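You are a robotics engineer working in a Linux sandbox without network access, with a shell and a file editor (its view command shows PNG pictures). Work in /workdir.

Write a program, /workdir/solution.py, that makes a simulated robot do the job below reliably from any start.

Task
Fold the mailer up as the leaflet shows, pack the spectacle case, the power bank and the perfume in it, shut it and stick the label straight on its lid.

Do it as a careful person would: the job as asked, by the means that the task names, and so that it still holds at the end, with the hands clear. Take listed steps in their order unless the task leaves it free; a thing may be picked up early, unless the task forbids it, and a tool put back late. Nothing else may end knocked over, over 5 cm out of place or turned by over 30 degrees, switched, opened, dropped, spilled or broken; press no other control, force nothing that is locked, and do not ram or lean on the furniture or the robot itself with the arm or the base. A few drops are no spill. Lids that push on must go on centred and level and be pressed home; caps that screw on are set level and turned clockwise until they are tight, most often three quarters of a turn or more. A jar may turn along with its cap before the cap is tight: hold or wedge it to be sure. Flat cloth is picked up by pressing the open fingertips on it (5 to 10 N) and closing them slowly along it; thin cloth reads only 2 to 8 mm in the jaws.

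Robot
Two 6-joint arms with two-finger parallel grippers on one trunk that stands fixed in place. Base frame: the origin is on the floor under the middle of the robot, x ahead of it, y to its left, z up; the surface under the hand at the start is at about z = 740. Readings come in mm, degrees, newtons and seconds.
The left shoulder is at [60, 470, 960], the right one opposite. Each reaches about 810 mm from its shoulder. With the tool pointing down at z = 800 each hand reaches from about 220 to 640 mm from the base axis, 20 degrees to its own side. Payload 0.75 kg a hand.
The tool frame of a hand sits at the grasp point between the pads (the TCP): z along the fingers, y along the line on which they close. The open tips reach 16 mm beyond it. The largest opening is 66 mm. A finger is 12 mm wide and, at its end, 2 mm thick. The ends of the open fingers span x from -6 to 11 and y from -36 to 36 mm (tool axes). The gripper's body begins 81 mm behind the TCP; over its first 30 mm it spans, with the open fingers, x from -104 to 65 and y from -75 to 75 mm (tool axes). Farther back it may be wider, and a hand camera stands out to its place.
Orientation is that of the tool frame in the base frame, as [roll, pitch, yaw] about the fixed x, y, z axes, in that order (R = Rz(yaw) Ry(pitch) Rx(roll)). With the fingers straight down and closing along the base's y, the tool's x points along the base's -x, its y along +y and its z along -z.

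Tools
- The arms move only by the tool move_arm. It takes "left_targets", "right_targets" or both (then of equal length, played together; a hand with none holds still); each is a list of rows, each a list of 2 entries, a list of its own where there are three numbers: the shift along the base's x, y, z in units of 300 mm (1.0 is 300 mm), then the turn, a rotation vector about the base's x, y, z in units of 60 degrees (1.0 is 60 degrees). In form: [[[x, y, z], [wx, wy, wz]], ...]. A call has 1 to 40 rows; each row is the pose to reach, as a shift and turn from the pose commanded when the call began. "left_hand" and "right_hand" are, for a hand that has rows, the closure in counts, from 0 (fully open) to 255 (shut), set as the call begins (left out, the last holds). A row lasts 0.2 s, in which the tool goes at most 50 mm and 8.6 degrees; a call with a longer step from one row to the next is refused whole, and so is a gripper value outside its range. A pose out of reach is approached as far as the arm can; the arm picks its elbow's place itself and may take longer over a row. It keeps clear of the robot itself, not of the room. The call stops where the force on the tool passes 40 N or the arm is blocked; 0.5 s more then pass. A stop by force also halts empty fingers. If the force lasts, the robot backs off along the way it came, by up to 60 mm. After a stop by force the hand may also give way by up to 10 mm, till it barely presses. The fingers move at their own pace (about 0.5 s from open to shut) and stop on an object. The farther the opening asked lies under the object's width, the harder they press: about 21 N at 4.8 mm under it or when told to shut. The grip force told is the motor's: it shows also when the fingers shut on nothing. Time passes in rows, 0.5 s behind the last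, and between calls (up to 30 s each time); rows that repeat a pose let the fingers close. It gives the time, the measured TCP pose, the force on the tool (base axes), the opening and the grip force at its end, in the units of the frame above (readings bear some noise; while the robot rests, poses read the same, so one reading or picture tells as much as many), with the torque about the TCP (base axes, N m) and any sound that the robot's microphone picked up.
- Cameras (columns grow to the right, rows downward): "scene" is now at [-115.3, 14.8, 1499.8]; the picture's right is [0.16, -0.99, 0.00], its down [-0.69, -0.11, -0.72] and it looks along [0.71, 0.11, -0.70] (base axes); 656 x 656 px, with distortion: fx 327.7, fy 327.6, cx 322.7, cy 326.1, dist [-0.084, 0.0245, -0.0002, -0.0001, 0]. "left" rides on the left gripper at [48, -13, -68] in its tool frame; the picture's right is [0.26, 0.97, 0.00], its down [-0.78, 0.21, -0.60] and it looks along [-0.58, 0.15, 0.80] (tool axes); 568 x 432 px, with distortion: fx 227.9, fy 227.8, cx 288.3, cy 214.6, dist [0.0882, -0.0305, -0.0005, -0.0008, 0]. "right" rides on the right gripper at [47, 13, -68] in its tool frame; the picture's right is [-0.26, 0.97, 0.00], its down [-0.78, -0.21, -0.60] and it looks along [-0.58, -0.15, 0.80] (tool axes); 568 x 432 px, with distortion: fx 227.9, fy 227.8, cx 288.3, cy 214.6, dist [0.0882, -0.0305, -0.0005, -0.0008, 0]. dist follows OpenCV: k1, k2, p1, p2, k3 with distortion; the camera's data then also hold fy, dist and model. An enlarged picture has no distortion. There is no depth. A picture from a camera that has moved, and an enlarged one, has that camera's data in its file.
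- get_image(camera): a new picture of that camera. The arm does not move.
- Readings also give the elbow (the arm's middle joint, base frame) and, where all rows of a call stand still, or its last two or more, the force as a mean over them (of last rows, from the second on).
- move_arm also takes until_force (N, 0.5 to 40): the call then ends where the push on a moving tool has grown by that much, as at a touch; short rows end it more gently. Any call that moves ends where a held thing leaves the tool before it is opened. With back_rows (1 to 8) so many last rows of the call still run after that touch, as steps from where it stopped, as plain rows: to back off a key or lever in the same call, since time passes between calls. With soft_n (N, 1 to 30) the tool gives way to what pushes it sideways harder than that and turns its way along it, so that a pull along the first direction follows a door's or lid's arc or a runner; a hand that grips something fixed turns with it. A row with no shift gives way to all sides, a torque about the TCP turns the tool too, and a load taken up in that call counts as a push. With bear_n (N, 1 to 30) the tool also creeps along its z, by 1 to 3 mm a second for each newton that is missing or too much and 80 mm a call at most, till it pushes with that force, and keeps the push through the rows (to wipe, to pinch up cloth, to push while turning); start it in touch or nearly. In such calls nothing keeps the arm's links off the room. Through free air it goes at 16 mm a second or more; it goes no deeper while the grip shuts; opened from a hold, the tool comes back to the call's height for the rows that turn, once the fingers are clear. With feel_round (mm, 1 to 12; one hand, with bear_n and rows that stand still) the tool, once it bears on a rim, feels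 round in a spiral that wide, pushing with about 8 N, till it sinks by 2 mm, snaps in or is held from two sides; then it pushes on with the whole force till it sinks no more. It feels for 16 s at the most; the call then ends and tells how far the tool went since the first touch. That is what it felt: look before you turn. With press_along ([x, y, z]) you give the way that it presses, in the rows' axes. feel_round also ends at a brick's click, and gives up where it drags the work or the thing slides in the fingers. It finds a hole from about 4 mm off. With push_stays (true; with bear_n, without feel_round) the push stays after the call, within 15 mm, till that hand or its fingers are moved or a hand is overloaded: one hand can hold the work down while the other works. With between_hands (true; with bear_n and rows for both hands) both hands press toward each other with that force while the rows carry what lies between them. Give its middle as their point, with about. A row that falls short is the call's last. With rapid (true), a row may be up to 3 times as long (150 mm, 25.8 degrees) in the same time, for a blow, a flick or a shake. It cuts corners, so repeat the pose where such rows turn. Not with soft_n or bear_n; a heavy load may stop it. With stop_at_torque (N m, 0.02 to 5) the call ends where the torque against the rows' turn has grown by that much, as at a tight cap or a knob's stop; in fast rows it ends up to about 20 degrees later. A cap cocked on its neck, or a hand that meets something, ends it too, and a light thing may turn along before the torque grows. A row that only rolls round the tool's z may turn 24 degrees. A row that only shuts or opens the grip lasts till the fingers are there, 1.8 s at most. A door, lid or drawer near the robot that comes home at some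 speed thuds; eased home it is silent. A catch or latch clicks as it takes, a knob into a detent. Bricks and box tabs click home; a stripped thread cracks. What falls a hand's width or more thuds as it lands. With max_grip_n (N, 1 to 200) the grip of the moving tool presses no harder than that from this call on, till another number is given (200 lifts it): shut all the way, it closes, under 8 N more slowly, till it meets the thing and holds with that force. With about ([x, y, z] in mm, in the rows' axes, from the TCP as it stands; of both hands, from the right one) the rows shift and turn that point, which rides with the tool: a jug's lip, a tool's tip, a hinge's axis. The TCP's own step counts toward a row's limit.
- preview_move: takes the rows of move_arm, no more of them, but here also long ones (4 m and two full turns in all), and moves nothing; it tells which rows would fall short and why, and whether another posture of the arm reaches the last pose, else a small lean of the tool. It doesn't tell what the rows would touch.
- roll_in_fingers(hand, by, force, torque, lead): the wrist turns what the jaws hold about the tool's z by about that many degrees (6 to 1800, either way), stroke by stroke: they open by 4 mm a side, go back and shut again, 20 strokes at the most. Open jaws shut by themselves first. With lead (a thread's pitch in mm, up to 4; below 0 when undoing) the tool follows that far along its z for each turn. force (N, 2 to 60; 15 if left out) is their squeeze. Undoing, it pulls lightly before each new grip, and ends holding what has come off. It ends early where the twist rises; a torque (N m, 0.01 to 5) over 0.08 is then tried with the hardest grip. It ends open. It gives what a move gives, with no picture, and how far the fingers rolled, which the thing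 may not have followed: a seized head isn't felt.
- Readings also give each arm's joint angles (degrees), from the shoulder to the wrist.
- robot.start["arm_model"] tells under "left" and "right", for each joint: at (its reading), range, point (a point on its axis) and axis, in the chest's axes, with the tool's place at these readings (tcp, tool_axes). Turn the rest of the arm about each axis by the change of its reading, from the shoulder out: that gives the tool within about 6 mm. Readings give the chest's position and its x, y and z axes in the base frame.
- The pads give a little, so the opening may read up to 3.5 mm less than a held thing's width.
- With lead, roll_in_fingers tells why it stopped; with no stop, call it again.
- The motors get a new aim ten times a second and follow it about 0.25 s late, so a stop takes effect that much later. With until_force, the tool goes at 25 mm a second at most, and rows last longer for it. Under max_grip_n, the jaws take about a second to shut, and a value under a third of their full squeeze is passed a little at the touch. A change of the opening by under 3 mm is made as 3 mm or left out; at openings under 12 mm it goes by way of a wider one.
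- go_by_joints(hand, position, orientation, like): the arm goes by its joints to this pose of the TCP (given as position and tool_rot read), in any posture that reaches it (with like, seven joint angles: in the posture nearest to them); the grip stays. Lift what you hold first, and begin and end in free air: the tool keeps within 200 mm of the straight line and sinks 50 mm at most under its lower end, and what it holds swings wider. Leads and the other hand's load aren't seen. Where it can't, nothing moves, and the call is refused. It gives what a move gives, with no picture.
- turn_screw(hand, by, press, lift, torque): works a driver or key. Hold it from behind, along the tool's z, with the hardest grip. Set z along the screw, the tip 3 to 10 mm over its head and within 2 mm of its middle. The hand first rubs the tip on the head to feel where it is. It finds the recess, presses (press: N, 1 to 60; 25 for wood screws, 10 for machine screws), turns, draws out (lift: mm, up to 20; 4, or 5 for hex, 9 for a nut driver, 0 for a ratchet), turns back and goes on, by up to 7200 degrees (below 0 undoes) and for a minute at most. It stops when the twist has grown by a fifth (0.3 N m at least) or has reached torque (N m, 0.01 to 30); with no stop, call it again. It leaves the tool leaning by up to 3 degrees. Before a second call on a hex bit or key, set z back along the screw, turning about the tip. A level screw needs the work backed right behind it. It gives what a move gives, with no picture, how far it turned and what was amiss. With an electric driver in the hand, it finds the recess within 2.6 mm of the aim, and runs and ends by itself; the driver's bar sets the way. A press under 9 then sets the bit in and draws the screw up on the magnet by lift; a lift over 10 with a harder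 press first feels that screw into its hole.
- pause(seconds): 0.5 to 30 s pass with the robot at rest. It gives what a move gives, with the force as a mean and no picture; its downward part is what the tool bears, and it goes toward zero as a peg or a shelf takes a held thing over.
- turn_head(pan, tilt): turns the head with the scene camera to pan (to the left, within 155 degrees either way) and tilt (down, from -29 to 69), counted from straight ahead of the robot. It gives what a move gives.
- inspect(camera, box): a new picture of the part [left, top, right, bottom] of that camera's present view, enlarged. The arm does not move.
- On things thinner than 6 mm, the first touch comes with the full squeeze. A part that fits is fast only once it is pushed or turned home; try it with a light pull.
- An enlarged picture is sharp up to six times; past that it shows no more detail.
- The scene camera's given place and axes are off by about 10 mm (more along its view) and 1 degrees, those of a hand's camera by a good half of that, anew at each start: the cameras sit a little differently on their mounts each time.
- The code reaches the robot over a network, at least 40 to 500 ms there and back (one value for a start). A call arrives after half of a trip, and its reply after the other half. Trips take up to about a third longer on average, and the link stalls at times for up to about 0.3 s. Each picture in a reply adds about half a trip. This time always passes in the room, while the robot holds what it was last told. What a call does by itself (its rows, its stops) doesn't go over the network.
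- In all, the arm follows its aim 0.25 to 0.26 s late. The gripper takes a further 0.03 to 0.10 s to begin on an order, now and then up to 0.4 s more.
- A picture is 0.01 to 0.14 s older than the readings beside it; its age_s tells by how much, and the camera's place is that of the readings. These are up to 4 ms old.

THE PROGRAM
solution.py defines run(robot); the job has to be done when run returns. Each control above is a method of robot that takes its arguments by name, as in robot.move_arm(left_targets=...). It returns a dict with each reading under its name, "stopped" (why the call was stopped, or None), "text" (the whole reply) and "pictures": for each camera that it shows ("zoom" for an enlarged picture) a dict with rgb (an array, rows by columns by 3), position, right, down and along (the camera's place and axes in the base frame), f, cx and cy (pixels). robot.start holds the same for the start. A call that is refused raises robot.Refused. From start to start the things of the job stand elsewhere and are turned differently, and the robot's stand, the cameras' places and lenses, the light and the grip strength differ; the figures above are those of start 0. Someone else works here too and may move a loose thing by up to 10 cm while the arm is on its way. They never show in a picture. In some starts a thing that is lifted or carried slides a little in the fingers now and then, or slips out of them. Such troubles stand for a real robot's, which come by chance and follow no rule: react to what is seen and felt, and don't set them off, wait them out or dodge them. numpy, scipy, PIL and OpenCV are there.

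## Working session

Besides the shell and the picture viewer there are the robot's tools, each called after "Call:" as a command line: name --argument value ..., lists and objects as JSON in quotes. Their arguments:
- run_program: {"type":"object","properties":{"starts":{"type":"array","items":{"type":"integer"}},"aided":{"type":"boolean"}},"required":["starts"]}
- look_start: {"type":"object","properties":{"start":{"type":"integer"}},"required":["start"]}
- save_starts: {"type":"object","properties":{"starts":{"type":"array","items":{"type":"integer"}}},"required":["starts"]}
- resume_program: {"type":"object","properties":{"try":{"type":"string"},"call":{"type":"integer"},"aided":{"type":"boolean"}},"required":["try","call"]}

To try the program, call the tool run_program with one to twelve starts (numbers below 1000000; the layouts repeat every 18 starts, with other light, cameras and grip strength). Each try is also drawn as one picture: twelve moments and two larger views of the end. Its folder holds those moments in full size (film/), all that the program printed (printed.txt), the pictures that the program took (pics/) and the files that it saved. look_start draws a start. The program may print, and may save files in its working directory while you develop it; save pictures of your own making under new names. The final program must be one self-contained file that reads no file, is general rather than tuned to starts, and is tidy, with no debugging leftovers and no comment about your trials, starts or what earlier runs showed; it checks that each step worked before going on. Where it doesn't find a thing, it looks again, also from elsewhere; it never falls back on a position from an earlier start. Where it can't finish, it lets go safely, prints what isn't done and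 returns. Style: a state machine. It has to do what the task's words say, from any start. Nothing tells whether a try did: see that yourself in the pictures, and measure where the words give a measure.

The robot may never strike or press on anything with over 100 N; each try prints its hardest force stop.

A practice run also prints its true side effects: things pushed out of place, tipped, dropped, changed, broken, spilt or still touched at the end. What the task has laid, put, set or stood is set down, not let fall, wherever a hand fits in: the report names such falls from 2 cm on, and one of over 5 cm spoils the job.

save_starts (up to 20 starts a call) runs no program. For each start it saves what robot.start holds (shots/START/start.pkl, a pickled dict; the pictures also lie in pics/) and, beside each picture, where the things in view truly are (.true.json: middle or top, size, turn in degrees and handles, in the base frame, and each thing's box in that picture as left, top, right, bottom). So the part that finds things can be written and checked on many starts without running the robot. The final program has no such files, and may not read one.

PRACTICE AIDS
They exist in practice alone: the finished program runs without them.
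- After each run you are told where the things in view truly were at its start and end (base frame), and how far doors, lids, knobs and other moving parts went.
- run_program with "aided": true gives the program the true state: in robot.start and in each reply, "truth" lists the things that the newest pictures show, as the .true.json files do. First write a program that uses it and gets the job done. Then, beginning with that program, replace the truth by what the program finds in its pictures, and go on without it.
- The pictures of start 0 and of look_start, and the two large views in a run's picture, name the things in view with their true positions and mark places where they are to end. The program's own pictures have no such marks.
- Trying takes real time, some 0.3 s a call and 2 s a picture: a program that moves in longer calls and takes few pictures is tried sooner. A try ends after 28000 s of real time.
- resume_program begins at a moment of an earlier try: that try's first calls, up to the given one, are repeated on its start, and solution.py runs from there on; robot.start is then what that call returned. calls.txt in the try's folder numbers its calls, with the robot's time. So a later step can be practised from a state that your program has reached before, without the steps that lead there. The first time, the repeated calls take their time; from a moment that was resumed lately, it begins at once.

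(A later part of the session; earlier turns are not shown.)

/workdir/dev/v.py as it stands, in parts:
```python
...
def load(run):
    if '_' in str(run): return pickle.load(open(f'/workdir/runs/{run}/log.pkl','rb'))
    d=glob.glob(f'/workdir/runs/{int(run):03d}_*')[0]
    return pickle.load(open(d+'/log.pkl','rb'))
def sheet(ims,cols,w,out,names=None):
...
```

Call:
run_program --starts '[100,101,102,103,104,105,106,107,108,109]' --aided false

```text
start 100: the program ran to its end; ended at 1040 s after 607 calls; force stops 0; side effects: none; picture: runs/101_start100/film.png
truly, at the start (base frame, mm): mailer middle [291.0, 51.0, 741.0], turned -63.0 degrees; spectacle case middle [265.0, 437.0, 753.0], turned -57.0 degrees; mailer inside top [295.0, 52.0, 743.0], turned -63.0 degrees; power bank middle [524.0, 357.0, 750.0], turned 55.0 degrees; perfume middle [383.0, 372.0, 753.0], turned -74.0 degrees; label middle [314.0, -356.0, 815.0], turned -76.0 degrees; mailer front wall middle [210.0, 10.0, 741.0], turned to 0.0 degrees (shut 90.0, open 0.0); mailer right outer wall middle [349.0, -66.0, 741.0], turned to -0.0 degrees (shut 90.0, open 0.0); mailer right front ear middle [265.0, -98.0, 741.0], turned to -0.0 degrees (shut 90.0, open 0.0); mailer right wall top middle [365.0, -97.0, 741.0], turned to 0.0 degrees (shut 90.0, open 0.0); mailer back wall middle [372.0, 91.0, 741.0], turned to -0.0 degrees (shut 90.0, open 0.0); mailer right back ear middle [425.0, -18.0, 741.0], turned to 0.0 degrees (shut 90.0, open 0.0); mailer right inner wall middle [380.0, -128.0, 741.0], turned to 0.0 degrees (shut 90.0, open 0.0); mailer left outer wall middle [233.0, 167.0, 741.0], turned to -0.0 degrees (shut 90.0, open 0.0); mailer left back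 ear middle [317.0, 199.0, 741.0], turned to 0.0 degrees (shut 90.0, open 0.0); mailer left wall top middle [218.0, 198.0, 741.0], turned to 0.0 degrees (shut 90.0, open 0.0)
truly, at the end (base frame, mm): mailer middle [353.0, 49.0, 741.0], turned -92.0 degrees; label middle [355.0, 33.0, 804.0], turned -92.0 degrees; label feeder middle [363.0, -344.0, 777.0], turned -76.0 degrees; mailer left wall top middle [357.0, 144.0, 805.0], turned to 82.1 degrees (shut 90.0, open 0.0); facecloth middle [303.0, 734.0, 761.0], its own corners [[317.0, 730.0, 742.0], [295.0, 637.0, 743.0], [257.0, 608.0, 744.0], [269.0, 866.0, 743.0]], 29% lying open; mailer left outer wall middle [357.0, 147.0, 773.0], turned to 89.6 degrees (shut 90.0, open 0.0); mailer left inner wall middle [356.0, 140.0, 774.0], turned to 97.2 degrees (shut 90.0, open 0.0); mailer left lid wing middle [357.0, 135.0, 779.0], turned to 91.2 degrees (shut 90.0, open 0.0); basket middle [505.0, 685.0, 756.0], turned -90.0 degrees
truly, parts that move: mailer front wall turns from 90 (shut) to 0 (open) degrees: 0 at the start, 0 to 161.3 on the way, 89.4 at the end; mailer right outer wall turns from 90 (shut) to 0 (open) degrees: -0 at the start, -7.4 to 90.4 on the way, 89.6 at the end; mailer right front ear turns from 90 (shut) to 0 (open) degrees: -0 at the start, -78.3 to 159.4 on the way, 89.5 at the end; mailer right wall top turns from 90 (shut) to 0 (open) degrees: 0 at the start, -1 to 98.5 on the way, 81.8 at the end; mailer back wall turns from 90 (shut) to 0 (open) degrees: -0 at the start, -0 to 98.7 on the way, 90.8 at the end; mailer right back ear turns from 90 (shut) to 0 (open) degrees: 0 at the start, -1.3 to 152.7 on the way, 89.5 at the end; mailer right inner wall turns from 90 (shut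) to 0 (open) degrees: 0 at the start, -0.3 to 105.1 on the way, 97.5 at the end; mailer left outer wall turns from 90 (shut) to 0 (open) degrees: -0 at the start, -0 to 90.5 on the way, 89.6 at the end
The mailer is folded, packed, shut and labelled.

start 101: the program ran to its end; ended at 1176 s after 583 calls; force stops 0; side effects: none; picture: runs/101_start101/film.png
truly, at the start (base frame, mm): mailer middle [349.0, 44.0, 741.0], turned -104.0 degrees; spectacle case middle [306.0, 334.0, 753.0], turned -75.0 degrees; mailer inside top [353.0, 43.0, 743.0], turned -104.0 degrees; power bank middle [323.0, 476.0, 750.0], turned -71.0 degrees; perfume middle [502.0, 343.0, 753.0], turned 135.0 degrees; label middle [390.0, -415.0, 815.0], turned -93.0 degrees; mailer left inner wall middle [398.0, 237.0, 741.0], turned to 0.0 degrees (shut 90.0, open 0.0); mailer left wall top middle [390.0, 204.0, 741.0], turned to 0.0 degrees (shut 90.0, open 0.0); mailer left front ear middle [293.0, 183.0, 741.0], turned to -0.0 degrees (shut 90.0, open 0.0); mailer left outer wall middle [381.0, 170.0, 741.0], turned to -0.0 degrees (shut 90.0, open 0.0); mailer right front ear middle [232.0, -51.0, 741.0], turned to -0.0 degrees (shut 90.0, open 0.0); mailer right outer wall middle [317.0, -82.0, 741.0], turned to -0.0 degrees (shut 90.0, open 0.0); mailer right wall top middle [308.0, -116.0, 741.0], turned to 0.0 degrees (shut 90.0, open 0.0); mailer right inner wall middle [300.0, -149.0, 741.0], turned to 0.0 degrees (shut 90.0, open 0.0); mailer front wall middle [261.0, 66.0, 741.0], turned to 0.0 degrees (shut 90.0, open 0.0); mailer right back ear middle [405.0, -96.0, 741.0], turned to 0.0 degrees (shut 90.0, open 0.0)
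truly, at the end (base frame, mm): mailer middle [366.0, 51.0, 741.0], turned -90.0 degrees; label middle [363.0, 34.0, 804.0], turned -89.0 degrees; label feeder middle [440.0, -417.0, 777.0], turned -93.0 degrees; facecloth middle [353.0, 684.0, 761.0], its own corners [[367.0, 680.0, 742.0], [345.0, 587.0, 743.0], [307.0, 558.0, 744.0], [319.0, 815.0, 743.0]], 29% lying open; mailer left wall top middle [367.0, 146.0, 805.0], turned to 81.3 degrees (shut 90.0, open 0.0); mailer left outer wall middle [367.0, 149.0, 773.0], turned to 89.6 degrees (shut 90.0, open 0.0); mailer left inner wall middle [367.0, 142.0, 775.0], turned to 98.0 degrees (shut 90.0, open 0.0); mailer left lid wing middle [367.0, 137.0, 779.0], turned to 92.0 degrees (shut 90.0, open 0.0)
truly, parts that move: mailer left inner wall turns from 90 (shut) to 0 (open) degrees: 0 at the start, 0 to 108.7 on the way, 98 at the end; mailer left wall top turns from 90 (shut) to 0 (open) degrees: 0 at the start, 0 to 99.1 on the way, 81.3 at the end; mailer left front ear turns from 90 (shut) to 0 (open) degrees: -0 at the start, -78.6 to 159 on the way, 89.5 at the end; mailer left outer wall turns from 90 (shut) to 0 (open) degrees: -0 at the start, -0.3 to 90.5 on the way, 89.6 at the end; mailer right front ear turns from 90 (shut) to 0 (open) degrees: -0 at the start, -78.6 to 160.1 on the way, 89.5 at the end; mailer right outer wall turns from 90 (shut) to 0 (open) degrees: -0 at the start, -4.2 to 90.4 on the way, 89.6 at the end; mailer right wall top turns from 90 (shut) to 0 (open) degrees: 0 at the start, -0.3 to 99.6 on the way, 83.6 at the end; mailer right inner wall turns from 90 (shut) to 0 (open) degrees: 0 at the start, 0 to 108.3 on the way, 95.7 at the end
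The mailer is folded, packed, shut and labelled.

start 102: the program ran to its end; ended at 1277 s after 631 calls; force stops 0; side effects: none; picture: runs/101_start102/film.png
truly, at the start (base frame, mm): mailer middle [276.0, -5.0, 741.0], turned -111.0 degrees; spectacle case middle [269.0, 399.0, 753.0], turned 73.0 degrees; mailer inside top [279.0, -7.0, 743.0], turned -111.0 degrees; power bank middle [377.0, 296.0, 750.0], turned -68.0 degrees; perfume middle [478.0, 317.0, 753.0], turned 19.0 degrees; label middle [338.0, -317.0, 815.0], turned -95.0 degrees; mailer back wall middle [360.0, -38.0, 741.0], turned to -0.0 degrees (shut 90.0, open 0.0); mailer lid middle [443.0, -71.0, 741.0], turned to -0.0 degrees (shut 90.0, open 0.0); mailer right back ear middle [315.0, -151.0, 741.0], turned to 0.0 degrees (shut 90.0, open 0.0); mailer right lid wing middle [403.0, -174.0, 741.0], turned to 0.0 degrees (shut 90.0, open 0.0); mailer right outer wall middle [228.0, -127.0, 741.0], turned to -0.0 degrees (shut 90.0, open 0.0); mailer left back ear middle [403.0, 75.0, 741.0], turned to 0.0 degrees (shut 90.0, open 0.0); mailer left inner wall middle [348.0, 180.0, 741.0], turned to 0.0 degrees (shut 90.0, open 0.0); mailer left lid wing middle [483.0, 32.0, 741.0], turned to 0.0 degrees (shut 90.0, open 0.0); mailer right wall top middle [216.0, -159.0, 741.0], turned to 0.0 degrees (shut 90.0, open 0.0); mailer left outer wall middle [323.0, 116.0, 741.0], turned to -0.0 degrees (shut 90.0, open 0.0)
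truly, at the end (base frame, mm): mailer middle [369.0, 48.0, 741.0], turned -91.0 degrees; label middle [370.0, 30.0, 804.0], turned -90.0 degrees; label feeder middle [388.0, -321.0, 777.0], turned -95.0 degrees; mailer left wall top middle [371.0, 143.0, 805.0], turned to 79.4 degrees (shut 90.0, open 0.0); mailer left outer wall middle [371.0, 146.0, 773.0], turned to 89.7 degrees (shut 90.0, open 0.0); facecloth middle [303.0, 734.0, 761.0], its own corners [[317.0, 730.0, 742.0], [295.0, 637.0, 743.0], [257.0, 608.0, 744.0], [269.0, 866.0, 743.0]], 29% lying open; mailer left inner wall middle [371.0, 139.0, 775.0], turned to 99.8 degrees (shut 90.0, open 0.0); mailer left lid wing middle [371.0, 134.0, 779.0], turned to 92.5 degrees (shut 90.0, open 0.0); basket middle [505.0, 685.0, 756.0], turned -90.0 degrees
truly, parts that move: mailer back wall turns from 90 (shut) to 0 (open) degrees: -0 at the start, -0 to 99.7 on the way, 90.8 at the end; mailer lid turns from 90 (shut) to 0 (open) degrees: -0 at the start, -22.6 to 91.5 on the way, 91.5 at the end; mailer right back ear turns from 90 (shut) to 0 (open) degrees: 0 at the start, -0.4 to 158.6 on the way, 89.5 at the end; mailer right lid wing turns from 90 (shut) to 0 (open) degrees: 0 at the start, 0 to 172 on the way, 93.8 at the end; mailer right outer wall turns from 90 (shut) to 0 (open) degrees: -0 at the start, -4.9 to 90.4 on the way, 89.6 at the end; mailer left back ear turns from 90 (shut) to 0 (open) degrees: 0 at the start, 0 to 172 on the way, 89.5 at the end; mailer left inner wall turns from 90 (shut) to 0 (open) degrees: 0 at the start, 0 to 109.1 on the way, 99.8 at the end; mailer left lid wing turns from 90 (shut) to 0 (open) degrees: 0 at the start, -2.1 to 172 on the way, 92.5 at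 the end
The mailer is folded, packed, shut and labelled.

start 103: the program ran to its end; ended at 1040 s after 542 calls; force stops 0; side effects: none; picture: runs/101_start103/film.png
truly, at the start (base frame, mm): mailer middle [326.0, -34.0, 741.0], turned -72.0 degrees; spectacle case middle [337.0, 348.0, 753.0], turned 132.0 degrees; mailer inside top [330.0, -32.0, 743.0], turned -72.0 degrees; power bank middle [473.0, 287.0, 750.0], turned -10.0 degrees; perfume middle [461.0, 374.0, 753.0], turned 42.0 degrees; label middle [500.0, -374.0, 815.0], turned -80.0 degrees; mailer right back ear middle [449.0, -120.0, 741.0], turned to 0.0 degrees (shut 90.0, open 0.0); mailer right outer wall middle [368.0, -157.0, 741.0], turned to -0.0 degrees (shut 90.0, open 0.0); mailer right wall top middle [379.0, -190.0, 741.0], turned to 0.0 degrees (shut 90.0, open 0.0); mailer right inner wall middle [389.0, -223.0, 741.0], turned to 0.0 degrees (shut 90.0, open 0.0); mailer back wall middle [413.0, -5.0, 741.0], turned to -0.0 degrees (shut 90.0, open 0.0); mailer right front ear middle [280.0, -177.0, 741.0], turned to -0.0 degrees (shut 90.0, open 0.0); mailer right lid wing middle [532.0, -81.0, 741.0], turned to 0.0 degrees (shut 90.0, open 0.0); mailer front wall middle [241.0, -62.0, 741.0], turned to 0.0 degrees (shut 90.0, open 0.0); mailer lid middle [497.0, 23.0, 741.0], turned to -0.0 degrees (shut 90.0, open 0.0); mailer left back ear middle [373.0, 110.0, 741.0], turned to 0.0 degrees (shut 90.0, open 0.0)
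truly, at the end (base frame, mm): mailer middle [366.0, 56.0, 741.0], turned -90.0 degrees; label middle [368.0, 39.0, 804.0], turned -91.0 degrees; mailer left wall top middle [366.0, 151.0, 805.0], turned to 81.2 degrees (shut 90.0, open 0.0); label feeder middle [549.0, -365.0, 777.0], turned -80.0 degrees; mailer left outer wall middle [366.0, 154.0, 773.0], turned to 89.6 degrees (shut 90.0, open 0.0); mailer left inner wall middle [366.0, 147.0, 775.0], turned to 98.1 degrees (shut 90.0, open 0.0); mailer left lid wing middle [367.0, 142.0, 779.0], turned to 91.4 degrees (shut 90.0, open 0.0); facecloth middle [353.0, 734.0, 761.0], its own corners [[367.0, 730.0, 742.0], [345.0, 637.0, 743.0], [307.0, 608.0, 744.0], [319.0, 865.0, 743.0]], 29% lying open
truly, parts that move: mailer right back ear turns from 90 (shut) to 0 (open) degrees: 0 at the start, -2.5 to 159.7 on the way, 89.5 at the end; mailer right outer wall turns from 90 (shut) to 0 (open) degrees: -0 at the start, -5.3 to 90.4 on the way, 89.6 at the end; mailer right wall top turns from 90 (shut) to 0 (open) degrees: 0 at the start, -0.8 to 99.2 on the way, 80.5 at the end; mailer right inner wall turns from 90 (shut) to 0 (open) degrees: 0 at the start, -0.3 to 113.6 on the way, 98.8 at the end; mailer back wall turns from 90 (shut) to 0 (open) degrees: -0 at the start, -0 to 95.9 on the way, 90.8 at the end; mailer right front ear turns from 90 (shut) to 0 (open) degrees: -0 at the start, -78.6 to 158.2 on the way, 89.5 at the end; mailer right lid wing turns from 90 (shut) to 0 (open) degrees: 0 at the start, 0 to 172 on the way, 91.7 at the end; mailer front wall turns from 90 (shut) to 0 (open) degrees: 0 at the start, 0 to 161.4 on the way, 89.6 at the end
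The mailer is folded, packed, shut and labelled.

start 104: the program ran to its end; ended at 1083 s after 647 calls; force stops 0; side effects: none; picture: runs/101_start104/film.png
truly, at the start (base frame, mm): mailer middle [314.0, 44.0, 741.0], turned -90.0 degrees; spectacle case middle [254.0, 351.0, 753.0], turned 158.0 degrees; mailer inside top [318.0, 44.0, 743.0], turned -90.0 degrees; power bank middle [389.0, 314.0, 750.0], turned -65.0 degrees; perfume middle [465.0, 435.0, 753.0], turned 62.0 degrees; label middle [266.0, -387.0, 815.0], turned -79.0 degrees; mailer left inner wall middle [313.0, 243.0, 741.0], turned to 0.0 degrees (shut 90.0, open 0.0); mailer left wall top middle [313.0, 209.0, 741.0], turned to 0.0 degrees (shut 90.0, open 0.0); mailer right outer wall middle [315.0, -86.0, 741.0], turned to -0.0 degrees (shut 90.0, open 0.0); mailer right back ear middle [405.0, -76.0, 741.0], turned to 0.0 degrees (shut 90.0, open 0.0); mailer back wall middle [405.0, 45.0, 741.0], turned to -0.0 degrees (shut 90.0, open 0.0); mailer left outer wall middle [313.0, 174.0, 741.0], turned to -0.0 degrees (shut 90.0, open 0.0); mailer left back ear middle [403.0, 166.0, 741.0], turned to 0.0 degrees (shut 90.0, open 0.0); mailer right wall top middle [316.0, -121.0, 741.0], turned to 0.0 degrees (shut 90.0, open 0.0); mailer right inner wall middle [316.0, -155.0, 741.0], turned to 0.0 degrees (shut 90.0, open 0.0); mailer right front ear middle [226.0, -78.0, 741.0], turned to -0.0 degrees (shut 90.0, open 0.0)
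truly, at the end (base frame, mm): mailer middle [368.0, 68.0, 741.0], turned -95.0 degrees; spectacle case middle [357.0, 70.0, 780.0], turned -95.0 degrees; power bank middle [371.0, 94.0, 753.0], turned -4.0 degrees; perfume middle [364.0, 32.0, 756.0], turned 175.0 degrees; label middle [269.0, -386.0, 815.0], turned -80.0 degrees; label feeder middle [315.0, -378.0, 777.0], turned -79.0 degrees; mailer left lid wing middle [375.0, 154.0, 823.0], turned to 90.9 degrees (shut 90.0, open 0.0); mailer left wall top middle [376.0, 163.0, 805.0], turned to 81.9 degrees (shut 90.0, open 0.0); mailer left front ear middle [343.0, 165.0, 772.0], turned to 89.5 degrees (shut 90.0, open 0.0); mailer left outer wall middle [376.0, 166.0, 773.0], turned to 89.6 degrees (shut 90.0, open 0.0); mailer left inner wall middle [376.0, 159.0, 774.0], turned to 97.4 degrees (shut 90.0, open 0.0); mailer tuck flap middle [318.0, 72.0, 896.0], turned to -4.5 degrees (shut 90.0, open 0.0); mailer lid middle [383.0, 67.0, 841.0], turned to 51.0 degrees (shut 90.0, open 0.0); mailer front wall middle [309.0, 73.0, 773.0], turned to 89.5 degrees (shut 90.0, open 0.0); mailer back wall middle [427.0, 63.0, 773.0], turned to 90.0 degrees (shut 90.0, open 0.0); mailer right wall top middle [360.0, -27.0, 805.0], turned to 80.3 degrees (shut 90.0, open 0.0)
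truly, parts that move: mailer left inner wall turns from 90 (shut) to 0 (open) degrees: 0 at the start, 0 to 101.8 on the way, 97.4 at the end; mailer left wall top turns from 90 (shut) to 0 (open) degrees: 0 at the start, 0 to 97.9 on the way, 81.9 at the end; mailer right outer wall turns from 90 (shut) to 0 (open) degrees: -0 at the start, -4.9 to 90.4 on the way, 89.6 at the end; mailer right back ear turns from 90 (shut) to 0 (open) degrees: 0 at the start, -0.1 to 163.1 on the way, 89.5 at the end; mailer back wall turns from 90 (shut) to 0 (open) degrees: -0 at the start, -0 to 98.9 on the way, 90 at the end; mailer left outer wall turns from 90 (shut) to 0 (open) degrees: -0 at the start, -1.3 to 90.5 on the way, 89.6 at the end; mailer left back ear turns from 90 (shut) to 0 (open) degrees: 0 at the start, 0 to 170.6 on the way, 89.5 at the end; mailer right wall top turns from 90 (shut) to 0 (open) degrees: 0 at the start, -0.4 to 99.2 on the way, 80.3 at the end
Could not lay the label: the label is not in the hand.
Could not lay the label: the label is not in the hand.
Could not lay the label: the label is not in the hand.
Stopped. Not done: lay the label, press the label on.

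start 105: the program ran to its end; ended at 1158 s after 621 calls; force stops 0; side effects: none; picture: runs/101_start105/film.png
truly, at the start (base frame, mm): mailer middle [329.0, -27.0, 741.0], turned -114.0 degrees; spectacle case middle [297.0, 434.0, 753.0], turned -55.0 degrees; mailer inside top [333.0, -28.0, 743.0], turned -114.0 degrees; power bank middle [483.0, 304.0, 750.0], turned -77.0 degrees; perfume middle [530.0, 454.0, 753.0], turned 145.0 degrees; label middle [422.0, -345.0, 815.0], turned -92.0 degrees; mailer left inner wall middle [411.0, 155.0, 741.0], turned to 0.0 degrees (shut 90.0, open 0.0); mailer left wall top middle [397.0, 124.0, 741.0], turned to 0.0 degrees (shut 90.0, open 0.0); mailer left front ear middle [298.0, 120.0, 741.0], turned to -0.0 degrees (shut 90.0, open 0.0); mailer left outer wall middle [382.0, 92.0, 741.0], turned to -0.0 degrees (shut 90.0, open 0.0); mailer front wall middle [247.0, 10.0, 741.0], turned to 0.0 degrees (shut 90.0, open 0.0); mailer left back ear middle [460.0, 47.0, 741.0], turned to 0.0 degrees (shut 90.0, open 0.0); mailer right front ear middle [198.0, -101.0, 741.0], turned to -0.0 degrees (shut 90.0, open 0.0); mailer right outer wall middle [276.0, -145.0, 741.0], turned to -0.0 degrees (shut 90.0, open 0.0); mailer back wall middle [412.0, -64.0, 741.0], turned to -0.0 degrees (shut 90.0, open 0.0); mailer right wall top middle [261.0, -177.0, 741.0], turned to 0.0 degrees (shut 90.0, open 0.0)
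truly, at the end (base frame, mm): mailer middle [375.0, 54.0, 741.0], turned -89.0 degrees; label middle [374.0, 37.0, 804.0], turned -88.0 degrees; label feeder middle [472.0, -347.0, 777.0], turned -92.0 degrees; mailer left wall top middle [373.0, 149.0, 805.0], turned to 82.3 degrees (shut 90.0, open 0.0); mailer left outer wall middle [373.0, 153.0, 773.0], turned to 89.6 degrees (shut 90.0, open 0.0); mailer left inner wall middle [373.0, 146.0, 774.0], turned to 97.0 degrees (shut 90.0, open 0.0); mailer left lid wing middle [374.0, 141.0, 779.0], turned to 91.6 degrees (shut 90.0, open 0.0); facecloth middle [353.0, 734.0, 761.0], its own corners [[367.0, 730.0, 742.0], [345.0, 637.0, 743.0], [307.0, 608.0, 744.0], [319.0, 865.0, 743.0]], 29% lying open
truly, parts that move: mailer left inner wall turns from 90 (shut) to 0 (open) degrees: 0 at the start, 0 to 110.7 on the way, 97 at the end; mailer left wall top turns from 90 (shut) to 0 (open) degrees: 0 at the start, 0 to 97.8 on the way, 82.3 at the end; mailer left front ear turns from 90 (shut) to 0 (open) degrees: -0 at the start, -78.7 to 159.5 on the way, 89.5 at the end; mailer left outer wall turns from 90 (shut) to 0 (open) degrees: -0 at the start, -0 to 90.6 on the way, 89.6 at the end; mailer front wall turns from 90 (shut) to 0 (open) degrees: 0 at the start, 0 to 161.5 on the way, 89.4 at the end; mailer left back ear turns from 90 (shut) to 0 (open) degrees: 0 at the start, -1.3 to 171.2 on the way, 89.5 at the end; mailer right front ear turns from 90 (shut) to 0 (open) degrees: -0 at the start, -78.7 to 156.3 on the way, 89.5 at the end; mailer right outer wall turns from 90 (shut) to 0 (open) degrees: -0 at the start, -3.1 to 90.4 on the way, 89.6 at the end
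The mailer is folded, packed, shut and labelled.

start 106: the program ran to its end; ended at 1168 s after 618 calls; force stops 0; side effects: none; picture: runs/101_start106/film.png
truly, at the start (base frame, mm): mailer middle [349.0, 13.0, 741.0], turned -66.0 degrees; spectacle case middle [306.0, 339.0, 753.0], turned 79.0 degrees; mailer inside top [353.0, 15.0, 743.0], turned -66.0 degrees; power bank middle [329.0, 466.0, 750.0], turned -4.0 degrees; perfume middle [436.0, 431.0, 753.0], turned 30.0 degrees; label middle [488.0, -305.0, 815.0], turned -113.0 degrees; mailer front wall middle [267.0, -23.0, 741.0], turned to 0.0 degrees (shut 90.0, open 0.0); mailer left front ear middle [219.0, 88.0, 741.0], turned to -0.0 degrees (shut 90.0, open 0.0); mailer left outer wall middle [297.0, 132.0, 741.0], turned to -0.0 degrees (shut 90.0, open 0.0); mailer right front ear middle [316.0, -134.0, 741.0], turned to -0.0 degrees (shut 90.0, open 0.0); mailer back wall middle [432.0, 50.0, 741.0], turned to -0.0 degrees (shut 90.0, open 0.0); mailer left wall top middle [283.0, 164.0, 741.0], turned to 0.0 degrees (shut 90.0, open 0.0); mailer right outer wall middle [402.0, -106.0, 741.0], turned to -0.0 degrees (shut 90.0, open 0.0); mailer left back ear middle [382.0, 160.0, 741.0], turned to 0.0 degrees (shut 90.0, open 0.0); mailer left inner wall middle [270.0, 196.0, 741.0], turned to 0.0 degrees (shut 90.0, open 0.0); mailer right wall top middle [416.0, -138.0, 741.0], turned to 0.0 degrees (shut 90.0, open 0.0)
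truly, at the end (base frame, mm): mailer middle [361.0, 55.0, 741.0], turned -90.0 degrees; label middle [364.0, 38.0, 804.0], turned -89.0 degrees; mailer left wall top middle [360.0, 151.0, 805.0], turned to 82.4 degrees (shut 90.0, open 0.0); label feeder middle [534.0, -324.0, 777.0], turned -113.0 degrees; mailer left outer wall middle [360.0, 154.0, 773.0], turned to 89.6 degrees (shut 90.0, open 0.0); mailer left inner wall middle [360.0, 147.0, 774.0], turned to 96.9 degrees (shut 90.0, open 0.0); mailer left lid wing middle [361.0, 142.0, 779.0], turned to 91.9 degrees (shut 90.0, open 0.0); facecloth middle [353.0, 734.0, 761.0], its own corners [[367.0, 730.0, 742.0], [345.0, 637.0, 743.0], [307.0, 608.0, 744.0], [319.0, 865.0, 743.0]], 29% lying open
truly, parts that move: mailer front wall turns from 90 (shut) to 0 (open) degrees: 0 at the start, 0 to 161.4 on the way, 89.4 at the end; mailer left front ear turns from 90 (shut) to 0 (open) degrees: -0 at the start, -78.7 to 156.3 on the way, 89.5 at the end; mailer left outer wall turns from 90 (shut) to 0 (open) degrees: -0 at the start, -0 to 90.5 on the way, 89.6 at the end; mailer right front ear turns from 90 (shut) to 0 (open) degrees: -0 at the start, -78.7 to 161.8 on the way, 89.5 at the end; mailer back wall turns from 90 (shut) to 0 (open) degrees: -0 at the start, -0 to 95.3 on the way, 90.9 at the end; mailer left wall top turns from 90 (shut) to 0 (open) degrees: 0 at the start, 0 to 99.1 on the way, 82.4 at the end; mailer right outer wall turns from 90 (shut) to 0 (open) degrees: -0 at the start, -6.2 to 90.4 on the way, 89.6 at the end; mailer left back ear turns from 90 (shut) to 0 (open) degrees: 0 at the start, -0.1 to 162.5 on the way, 89.5 at the end
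The mailer is folded, packed, shut and labelled.

start 107: the program ran to its end; ended at 1243 s after 602 calls; force stops 0; side effects: none; picture: runs/101_start107/film.png
truly, at the start (base frame, mm): mailer middle [318.0, -25.0, 741.0], turned -108.0 degrees; spectacle case middle [269.0, 387.0, 753.0], turned 93.0 degrees; mailer inside top [322.0, -26.0, 743.0], turned -108.0 degrees; power bank middle [475.0, 303.0, 750.0], turned -125.0 degrees; perfume middle [416.0, 458.0, 753.0], turned -27.0 degrees; label middle [471.0, -312.0, 815.0], turned -54.0 degrees; mailer back wall middle [404.0, -54.0, 741.0], turned to -0.0 degrees (shut 90.0, open 0.0); mailer front wall middle [233.0, 3.0, 741.0], turned to 0.0 degrees (shut 90.0, open 0.0); mailer left outer wall middle [359.0, 98.0, 741.0], turned to -0.0 degrees (shut 90.0, open 0.0); mailer left back ear middle [441.0, 62.0, 741.0], turned to 0.0 degrees (shut 90.0, open 0.0); mailer right outer wall middle [278.0, -149.0, 741.0], turned to -0.0 degrees (shut 90.0, open 0.0); mailer right back ear middle [365.0, -168.0, 741.0], turned to 0.0 degrees (shut 90.0, open 0.0); mailer lid middle [489.0, -82.0, 741.0], turned to -0.0 degrees (shut 90.0, open 0.0); mailer left wall top middle [370.0, 131.0, 741.0], turned to 0.0 degrees (shut 90.0, open 0.0); mailer left front ear middle [272.0, 118.0, 741.0], turned to -0.0 degrees (shut 90.0, open 0.0); mailer right wall top middle [267.0, -182.0, 741.0], turned to 0.0 degrees (shut 90.0, open 0.0)
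truly, at the end (base frame, mm): mailer middle [368.0, 43.0, 741.0], turned -92.0 degrees; label middle [369.0, 26.0, 804.0], turned -91.0 degrees; mailer left wall top middle [371.0, 139.0, 805.0], turned to 81.3 degrees (shut 90.0, open 0.0); label feeder middle [512.0, -283.0, 777.0], turned -54.0 degrees; mailer left outer wall middle [371.0, 142.0, 773.0], turned to 89.6 degrees (shut 90.0, open 0.0); facecloth middle [353.0, 734.0, 761.0], its own corners [[367.0, 730.0, 742.0], [345.0, 637.0, 743.0], [307.0, 608.0, 744.0], [319.0, 865.0, 743.0]], 29% lying open; mailer left inner wall middle [371.0, 135.0, 775.0], turned to 98.0 degrees (shut 90.0, open 0.0); mailer left lid wing middle [372.0, 130.0, 779.0], turned to 91.9 degrees (shut 90.0, open 0.0)
truly, parts that move: mailer back wall turns from 90 (shut) to 0 (open) degrees: -0 at the start, -0 to 100.1 on the way, 90.8 at the end; mailer front wall turns from 90 (shut) to 0 (open) degrees: 0 at the start, 0 to 161.3 on the way, 89.6 at the end; mailer left outer wall turns from 90 (shut) to 0 (open) degrees: -0 at the start, -1.7 to 91.4 on the way, 89.6 at the end; mailer left back ear turns from 90 (shut) to 0 (open) degrees: 0 at the start, 0 to 169.3 on the way, 89.5 at the end; mailer right outer wall turns from 90 (shut) to 0 (open) degrees: -0 at the start, -5.4 to 90.4 on the way, 89.6 at the end; mailer right back ear turns from 90 (shut) to 0 (open) degrees: 0 at the start, -0.5 to 164 on the way, 89.5 at the end; mailer lid turns from 90 (shut) to 0 (open) degrees: -0 at the start, -22.2 to 91.5 on the way, 91.5 at the end; mailer left wall top turns from 90 (shut) to 0 (open) degrees: 0 at the start, 0 to 99.5 on the way, 81.3 at the end
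The mailer is folded, packed, shut and labelled.

start 108: the program ran to its end; ended at 1060 s after 619 calls; force stops 0; side effects: none; picture: runs/101_start108/film.png
truly, at the start (base frame, mm): mailer middle [344.0, 144.0, 741.0], turned -85.0 degrees; spectacle case middle [397.0, 483.0, 753.0], turned -3.0 degrees; mailer inside top [348.0, 144.0, 743.0], turned -85.0 degrees; power bank middle [583.0, 444.0, 750.0], turned -13.0 degrees; perfume middle [444.0, 587.0, 753.0], turned 47.0 degrees; label middle [390.0, -274.0, 815.0], turned -107.0 degrees; mailer right front ear middle [266.0, 16.0, 741.0], turned to -0.0 degrees (shut 90.0, open 0.0); mailer right outer wall middle [355.0, 14.0, 741.0], turned to -0.0 degrees (shut 90.0, open 0.0); mailer right wall top middle [358.0, -20.0, 741.0], turned to 0.0 degrees (shut 90.0, open 0.0); mailer front wall middle [254.0, 136.0, 741.0], turned to -0.0 degrees (shut 90.0, open 0.0); mailer right inner wall middle [361.0, -54.0, 741.0], turned to 0.0 degrees (shut 90.0, open 0.0); mailer right back ear middle [443.0, 31.0, 741.0], turned to 0.0 degrees (shut 90.0, open 0.0); mailer back wall middle [435.0, 152.0, 741.0], turned to -0.0 degrees (shut 90.0, open 0.0); mailer left front ear middle [245.0, 257.0, 741.0], turned to -0.0 degrees (shut 90.0, open 0.0); mailer left outer wall middle [333.0, 274.0, 741.0], turned to -0.0 degrees (shut 90.0, open 0.0); mailer right lid wing middle [533.0, 49.0, 741.0], turned to 0.0 degrees (shut 90.0, open 0.0)
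truly, at the end (base frame, mm): mailer middle [371.0, 50.0, 741.0], turned -91.0 degrees; label middle [369.0, 34.0, 804.0], turned -91.0 degrees; label feeder middle [438.0, -289.0, 777.0], turned -107.0 degrees; mailer left wall top middle [373.0, 145.0, 805.0], turned to 81.5 degrees (shut 90.0, open 0.0); mailer left outer wall middle [373.0, 148.0, 773.0], turned to 89.6 degrees (shut 90.0, open 0.0); mailer left inner wall middle [373.0, 141.0, 775.0], turned to 97.8 degrees (shut 90.0, open 0.0); mailer left lid wing middle [374.0, 136.0, 779.0], turned to 91.0 degrees (shut 90.0, open 0.0)
truly, parts that move: mailer right front ear turns from 90 (shut) to 0 (open) degrees: -0 at the start, -78.5 to 163.5 on the way, 89.5 at the end; mailer right outer wall turns from 90 (shut) to 0 (open) degrees: -0 at the start, -5.2 to 90.4 on the way, 89.6 at the end; mailer right wall top turns from 90 (shut) to 0 (open) degrees: 0 at the start, -0.5 to 99.3 on the way, 80.9 at the end; mailer front wall turns from 90 (shut) to 0 (open) degrees: -0 at the start, -0 to 161.4 on the way, 89.4 at the end; mailer right inner wall turns from 90 (shut) to 0 (open) degrees: 0 at the start, 0 to 109.7 on the way, 98.3 at the end; mailer right back ear turns from 90 (shut) to 0 (open) degrees: 0 at the start, -3.4 to 160.7 on the way, 89.5 at the end; mailer back wall turns from 90 (shut) to 0 (open) degrees: -0 at the start, -0 to 97 on the way, 90.8 at the end; mailer left front ear turns from 90 (shut) to 0 (open) degrees: -0 at the start, -78.5 to 159.5 on the way, 89.5 at the end
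The mailer is folded, packed, shut and labelled.

start 109: the program ran to its end; ended at 1220 s after 685 calls; force stops 0; side effects: none; picture: runs/101_start109/film.png
truly, at the start (base frame, mm): mailer middle [346.0, 21.0, 741.0], turned -125.0 degrees; spectacle case middle [303.0, 358.0, 753.0], turned -120.0 degrees; mailer inside top [349.0, 19.0, 743.0], turned -125.0 degrees; power bank middle [488.0, 332.0, 750.0], turned 152.0 degrees; perfume middle [339.0, 470.0, 753.0], turned -4.0 degrees; label middle [459.0, -283.0, 815.0], turned -114.0 degrees; mailer front wall middle [273.0, 73.0, 741.0], turned to 0.0 degrees (shut 90.0, open 0.0); mailer right outer wall middle [271.0, -85.0, 741.0], turned to -0.0 degrees (shut 90.0, open 0.0); mailer right front ear middle [203.0, -26.0, 741.0], turned to -0.0 degrees (shut 90.0, open 0.0); mailer right wall top middle [251.0, -113.0, 741.0], turned to 0.0 degrees (shut 90.0, open 0.0); mailer back wall middle [420.0, -31.0, 741.0], turned to -0.0 degrees (shut 90.0, open 0.0); mailer right back ear middle [349.0, -129.0, 741.0], turned to 0.0 degrees (shut 90.0, open 0.0); mailer right inner wall middle [231.0, -141.0, 741.0], turned to 0.0 degrees (shut 90.0, open 0.0); mailer left front ear middle [344.0, 172.0, 741.0], turned to -0.0 degrees (shut 90.0, open 0.0); mailer left outer wall middle [421.0, 127.0, 741.0], turned to -0.0 degrees (shut 90.0, open 0.0); mailer left back ear middle [489.0, 68.0, 741.0], turned to 0.0 degrees (shut 90.0, open 0.0)
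truly, at the end (base frame, mm): mailer middle [366.0, 61.0, 741.0], turned -89.0 degrees; label middle [364.0, 43.0, 804.0], turned -88.0 degrees; label feeder middle [504.0, -304.0, 777.0], turned -114.0 degrees; mailer left wall top middle [365.0, 156.0, 805.0], turned to 81.4 degrees (shut 90.0, open 0.0); mailer left outer wall middle [364.0, 159.0, 773.0], turned to 89.6 degrees (shut 90.0, open 0.0); mailer left inner wall middle [365.0, 152.0, 775.0], turned to 97.8 degrees (shut 90.0, open 0.0); mailer left lid wing middle [366.0, 147.0, 779.0], turned to 91.7 degrees (shut 90.0, open 0.0)
truly, parts that move: mailer front wall turns from 90 (shut) to 0 (open) degrees: 0 at the start, 0 to 161.2 on the way, 89.4 at the end; mailer right outer wall turns from 90 (shut) to 0 (open) degrees: -0 at the start, -3.9 to 90.4 on the way, 89.6 at the end; mailer right front ear turns from 90 (shut) to 0 (open) degrees: -0 at the start, -77.4 to 157.3 on the way, 89.5 at the end; mailer right wall top turns from 90 (shut) to 0 (open) degrees: 0 at the start, -0.3 to 99.7 on the way, 80 at the end; mailer back wall turns from 90 (shut) to 0 (open) degrees: -0 at the start, -0 to 99.5 on the way, 90.9 at the end; mailer right back ear turns from 90 (shut) to 0 (open) degrees: 0 at the start, 0 to 156.8 on the way, 89.5 at the end; mailer right inner wall turns from 90 (shut) to 0 (open) degrees: 0 at the start, 0 to 109.3 on the way, 99.3 at the end; mailer left front ear turns from 90 (shut) to 0 (open) degrees: -0 at the start, -77.4 to 158.9 on the way, 89.5 at the end
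The mailer is folded, packed, shut and labelled.
```

```bash
cd /workdir/runs && ls 101_start104 101_start104/film | head -40 && ls 101_start104/pics | wc -l && for s in 100 101 102 103 104 105 106 107 108 109; do echo "== $s"; cat 101_start$s/printed.txt | cut -c1-200 | tail -6; done; python3 -c "
from PIL import Image
print(Image.open('101_start104/film.png').size)"
```

```text
101_start104:
calls.txt
film
film.png
pics
printed.txt
solution.py

101_start104/film:
00_0s.png
01_37s.png
02_82s.png
03_125s.png
04_180s.png
05_258s.png
06_364s.png
07_511s.png
08_701s.png
09_826s.png
10_966s.png
11_1083s.png
168
== 100
The mailer is folded, packed, shut and labelled.
== 101
The mailer is folded, packed, shut and labelled.
== 102
The mailer is folded, packed, shut and labelled.
== 103
The mailer is folded, packed, shut and labelled.
== 104
Could not lay the label: the label is not in the hand.
Could not lay the label: the label is not in the hand.
Could not lay the label: the label is not in the hand.
Stopped. Not done: lay the label, press the label on.
== 105
The mailer is folded, packed, shut and labelled.
== 106
The mailer is folded, packed, shut and labelled.
== 107
The mailer is folded, packed, shut and labelled.
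== 108
The mailer is folded, packed, shut and labelled.
== 109
The mailer is folded, packed, shut and labelled.
(1280, 1000)
```

View /workdir/runs/101_start104/film.png

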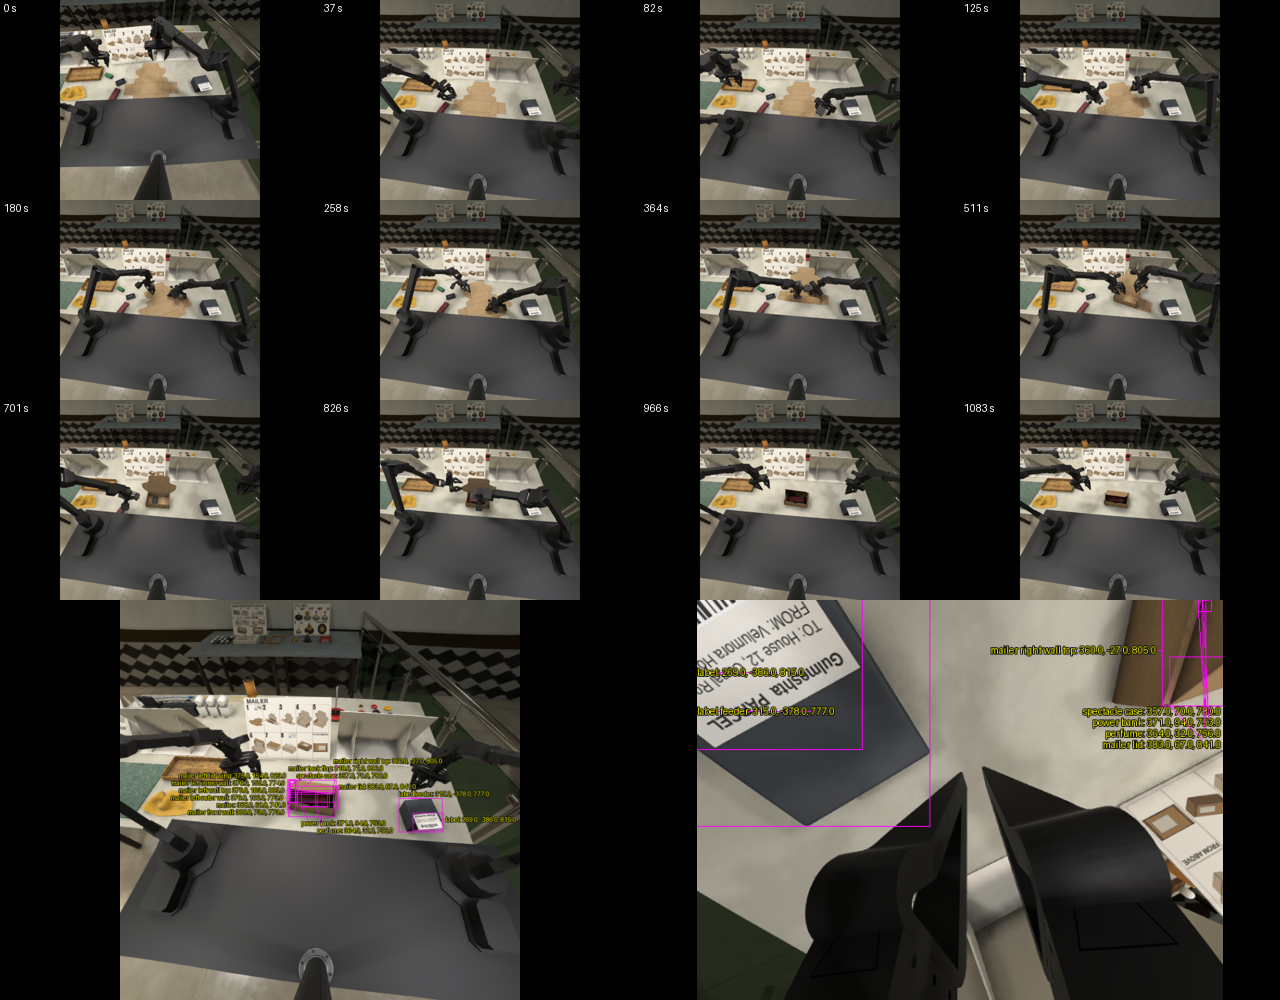

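```bash
cd /workdir/runs/101_start104 && ls pics | tail -50 | tr '\n' ' '; echo; sed -n 1,5p calls.txt; awk 'NR>=535' calls.txt | cut -c1-150 | head -120
```

```text
484_left.json 484_left.png 507_zoom.json 507_zoom.png 509_zoom.json 509_zoom.png 511_left.json 511_left.png 513_left.json 513_left.png 536_zoom.json 536_zoom.png 559_zoom.json 559_zoom.png 582_zoom.json 582_zoom.png 596_zoom.json 596_zoom.png 626_left.json 626_left.png 628_zoom.json 628_zoom.png 629_zoom.json 629_zoom.png 632_zoom.json 632_zoom.png 634_right.json 634_right.png 651_zoom.json 651_zoom.png 662_zoom.json 662_zoom.png 664_right.json 664_right.png 666_right.json 666_right.png 668_right.json 668_right.png 670_zoom.json 670_zoom.png 680_zoom.json 680_zoom.png 682_right.json 682_right.png 684_right.json 684_right.png 686_right.json 686_right.png 688_zoom.json 688_zoom.png 
1 0.8 s go_by_joints
2 1.6 s go_by_joints
3 5.6 s move_arm
4 6.8 s turn_head
5 6.9 s get_image
535 903.0 s move_arm
536 904.0 s move_arm
537 905.0 s move_arm
538 906.0 s move_arm
539 907.6 s move_arm
540 913.5 s move_arm
541 916.1 s move_arm
542 917.3 s move_arm
543 918.3 s move_arm
544 918.5 s inspect
545 925.9 s move_arm
546 927.0 s move_arm
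547 928.1 s move_arm
548 929.1 s move_arm
549 932.1 s move_arm
550 935.0 s move_arm
551 936.2 s move_arm
552 937.7 s move_arm
553 939.0 s move_arm
554 940.3 s move_arm
555 941.5 s move_arm
556 942.7 s move_arm
557 943.9 s move_arm
558 945.2 s move_arm
559 946.4 s move_arm
560 947.4 s move_arm
561 948.4 s move_arm
562 950.2 s move_arm
563 951.9 s move_arm
564 953.1 s move_arm
565 954.3 s move_arm
566 955.5 s move_arm
567 957.0 s move_arm
568 958.0 s move_arm
569 959.2 s move_arm
570 960.2 s move_arm
571 966.0 s move_arm
572 971.5 s move_arm
573 971.6 s get_image
574 977.1 s move_arm
575 977.2 s inspect
576 977.5 s inspect
577 979.6 s move_arm
578 980.4 s move_arm
579 980.5 s inspect
580 984.4 s move_arm
581 984.5 s get_image
582 985.8 s move_arm
583 986.9 s move_arm
584 987.9 s move_arm
585 988.9 s move_arm
586 990.3 s move_arm
587 991.3 s move_arm
588 992.4 s move_arm
589 993.4 s move_arm
590 994.4 s move_arm
591 995.8 s move_arm
592 997.2 s move_arm
593 998.4 s move_arm
594 999.7 s move_arm
595 1000.9 s move_arm
596 1002.4 s move_arm
597 1009.0 s move_arm
598 1009.1 s inspect
599 1011.4 s pause
600 1012.2 s move_arm
601 1013.1 s go_by_joints
602 1013.9 s move_arm
603 1014.7 s move_arm
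604 1015.6 s go_by_joints
605 1017.4 s move_arm
606 1021.6 s move_arm
607 1022.5 s move_arm
608 1022.6 s inspect
609 1023.6 s move_arm
610 1023.7 s get_image
611 1026.1 s move_arm
612 1026.2 s get_image
613 1028.2 s move_arm
614 1028.3 s get_image
615 1035.0 s move_arm
616 1035.0 s inspect
617 1037.3 s pause
618 1038.1 s move_arm
619 1039.0 s go_by_joints
620 1039.8 s move_arm
621 1040.6 s move_arm
622 1041.4 s go_by_joints
623 1043.3 s move_arm
624 1047.7 s move_arm
625 1048.5 s move_arm
626 1048.6 s inspect
627 1049.6 s move_arm
628 1049.8 s get_image
629 1052.2 s move_arm
630 1052.3 s get_image
631 1054.3 s move_arm
632 1054.4 s get_image
633 1061.0 s move_arm
634 1061.1 s inspect
635 1063.4 s pause
636 1064.2 s move_arm
637 1065.1 s go_by_joints
638 1066.0 s move_arm
639 1066.8 s move_arm
640 1072.5 s move_arm
641 1074.1 s move_arm
642 1075.1 s move_arm
643 1076.3 s move_arm
644 1077.5 s move_arm
645 1078.7 s move_arm
646 1079.5 s go_by_joints
647 1083.0 s move_arm
```

```bash
cd /workdir/dev && cat v.py ov.py s.sh; ls ../runs | tail -30; df -h /workdir | tail -1
```

```text
import sys,pickle,glob,numpy as np,cv2
from PIL import Image
sys.path.insert(0,'/workdir/dev')
def load(run):
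    if '_' in str(run): return pickle.load(open(f'/workdir/runs/{run}/log.pkl','rb'))
    d=glob.glob(f'/workdir/runs/{int(run):03d}_*')[0]
    return pickle.load(open(d+'/log.pkl','rb'))
def sheet(ims,cols,w,out,names=None):
    T=[]
    for i,im in enumerate(ims):
        im=cv2.resize(np.ascontiguousarray(im),(w,int(im.shape[0]*w/im.shape[1])),interpolation=cv2.INTER_AREA)
        if names: cv2.putText(im,str(names[i]),(3,14),cv2.FONT_HERSHEY_SIMPLEX,0.5,(255,255,0),1,cv2.LINE_AA)
        T.append(im)
    rows=[]
    for i in range(0,len(T),cols):
        r=T[i:i+cols]; h=max(t.shape[0] for t in r)
        r=[np.pad(t,((0,h-t.shape[0]),(0,0),(0,0))) for t in r]+[np.zeros((h,w,3),np.uint8)]*(cols-len(r))
        rows.append(np.hstack(r))
    Image.fromarray(np.vstack(rows)).save(out)
if __name__=='__main__':
    L=load(sys.argv[1]); cols=int(sys.argv[2]); w=int(sys.argv[3])
    idx=eval(sys.argv[4]) if len(sys.argv)>4 else range(len(L))
    sheet([L[i]['pic']['rgb'] for i in idx],cols,w,'/workdir/pics/v.png',[f"{i} {L[i]['name']}" for i in idx])
    print(len(L))
# ov.py run_start:idx ... -> overlays
__name__='x'; exec(open('t30.py').read())
ims=[];names=[];C={}
for a in sys.argv[3:]:
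    r,i=a.split(':'); r=r.replace('_','_start'); L=C[r]=C.get(r) or load(r); l=L[int(i)]; v=View(l['pic'])
    ims.append(overlay(v,Shape(Place(*l['shape'][0]),l['shape'][1])) if 'shape' in l else v.rgb); names.append(a+' '+l['name'])
sheet(ims,int(sys.argv[1]),int(sys.argv[2]),'/workdir/pics/v.png',names)
#!/bin/bash
# s.sh RUN : troubles per start
for d in /workdir/runs/$1_*; do echo "# $(basename $d) $(tail -1 $d/out.txt)"; grep -n "TROUBLE\|Traceback\|Error\|STOP" $d/out.txt | grep -v "left the tool" | cut -c1-${2:-150}; done
090_start16
091_start24
092_start40
092_start41
092_start42
092_start43
092_start45
092_start46
092_start48
092_start49
092_start52
092_start53
093_start43
094_start53
095_start49
096_start43
097_start53
098_start53
099_start53
100_start16
101_start100
101_start101
101_start102
101_start103
101_start104
101_start105
101_start106
101_start107
101_start108
101_start109
/dev/vda        252G   16G   67G  19% /
```

```bash
cd /workdir/dev && cat > p.py <<'E'
# p.py cols w RUN_N:name ... : sheet of the program's own pictures
import sys,glob,numpy as np
from PIL import Image
from v import sheet
ims=[];names=[]
for a in sys.argv[3:]:
    r,ns=a.split(':'); d='/workdir/runs/'+r.replace('_','_start')
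    for n in ns.split(','):
        f=sorted(glob.glob(d+'/pics/*.png'))[int(n)] if n.startswith('-') else glob.glob(f'{d}/pics/{int(n):03d}_*.png')[0]
        ims.append(np.array(Image.open(f).convert('RGB'))); names.append(r+' '+f.split('/')[-1][:-4])
sheet(ims,int(sys.argv[1]),int(sys.argv[2]),'/workdir/pics/v.png',names)
E
python3 p.py 4 400 101_104:559,582,596,626,628,629,632,634,651,662,664,666; python3 -c "
import json;print(json.load(open('../runs/101_start104/pics/626_left.json')))"
```

```text
{'position': [373.0, 387.9, 901.7], 'right': [0.97, 0.1602, -0.1828], 'down': [0.1723, 0.0776, 0.982], 'along': [0.1714, -0.984, 0.0476], 'f': 227.9, 'cx': 288.3, 'cy': 214.6, 'fy': 227.8, 'dist': [0.0882, -0.0305, -0.0005, -0.0008, 0], 'model': 'radial', 'age_s': 0.026}
```

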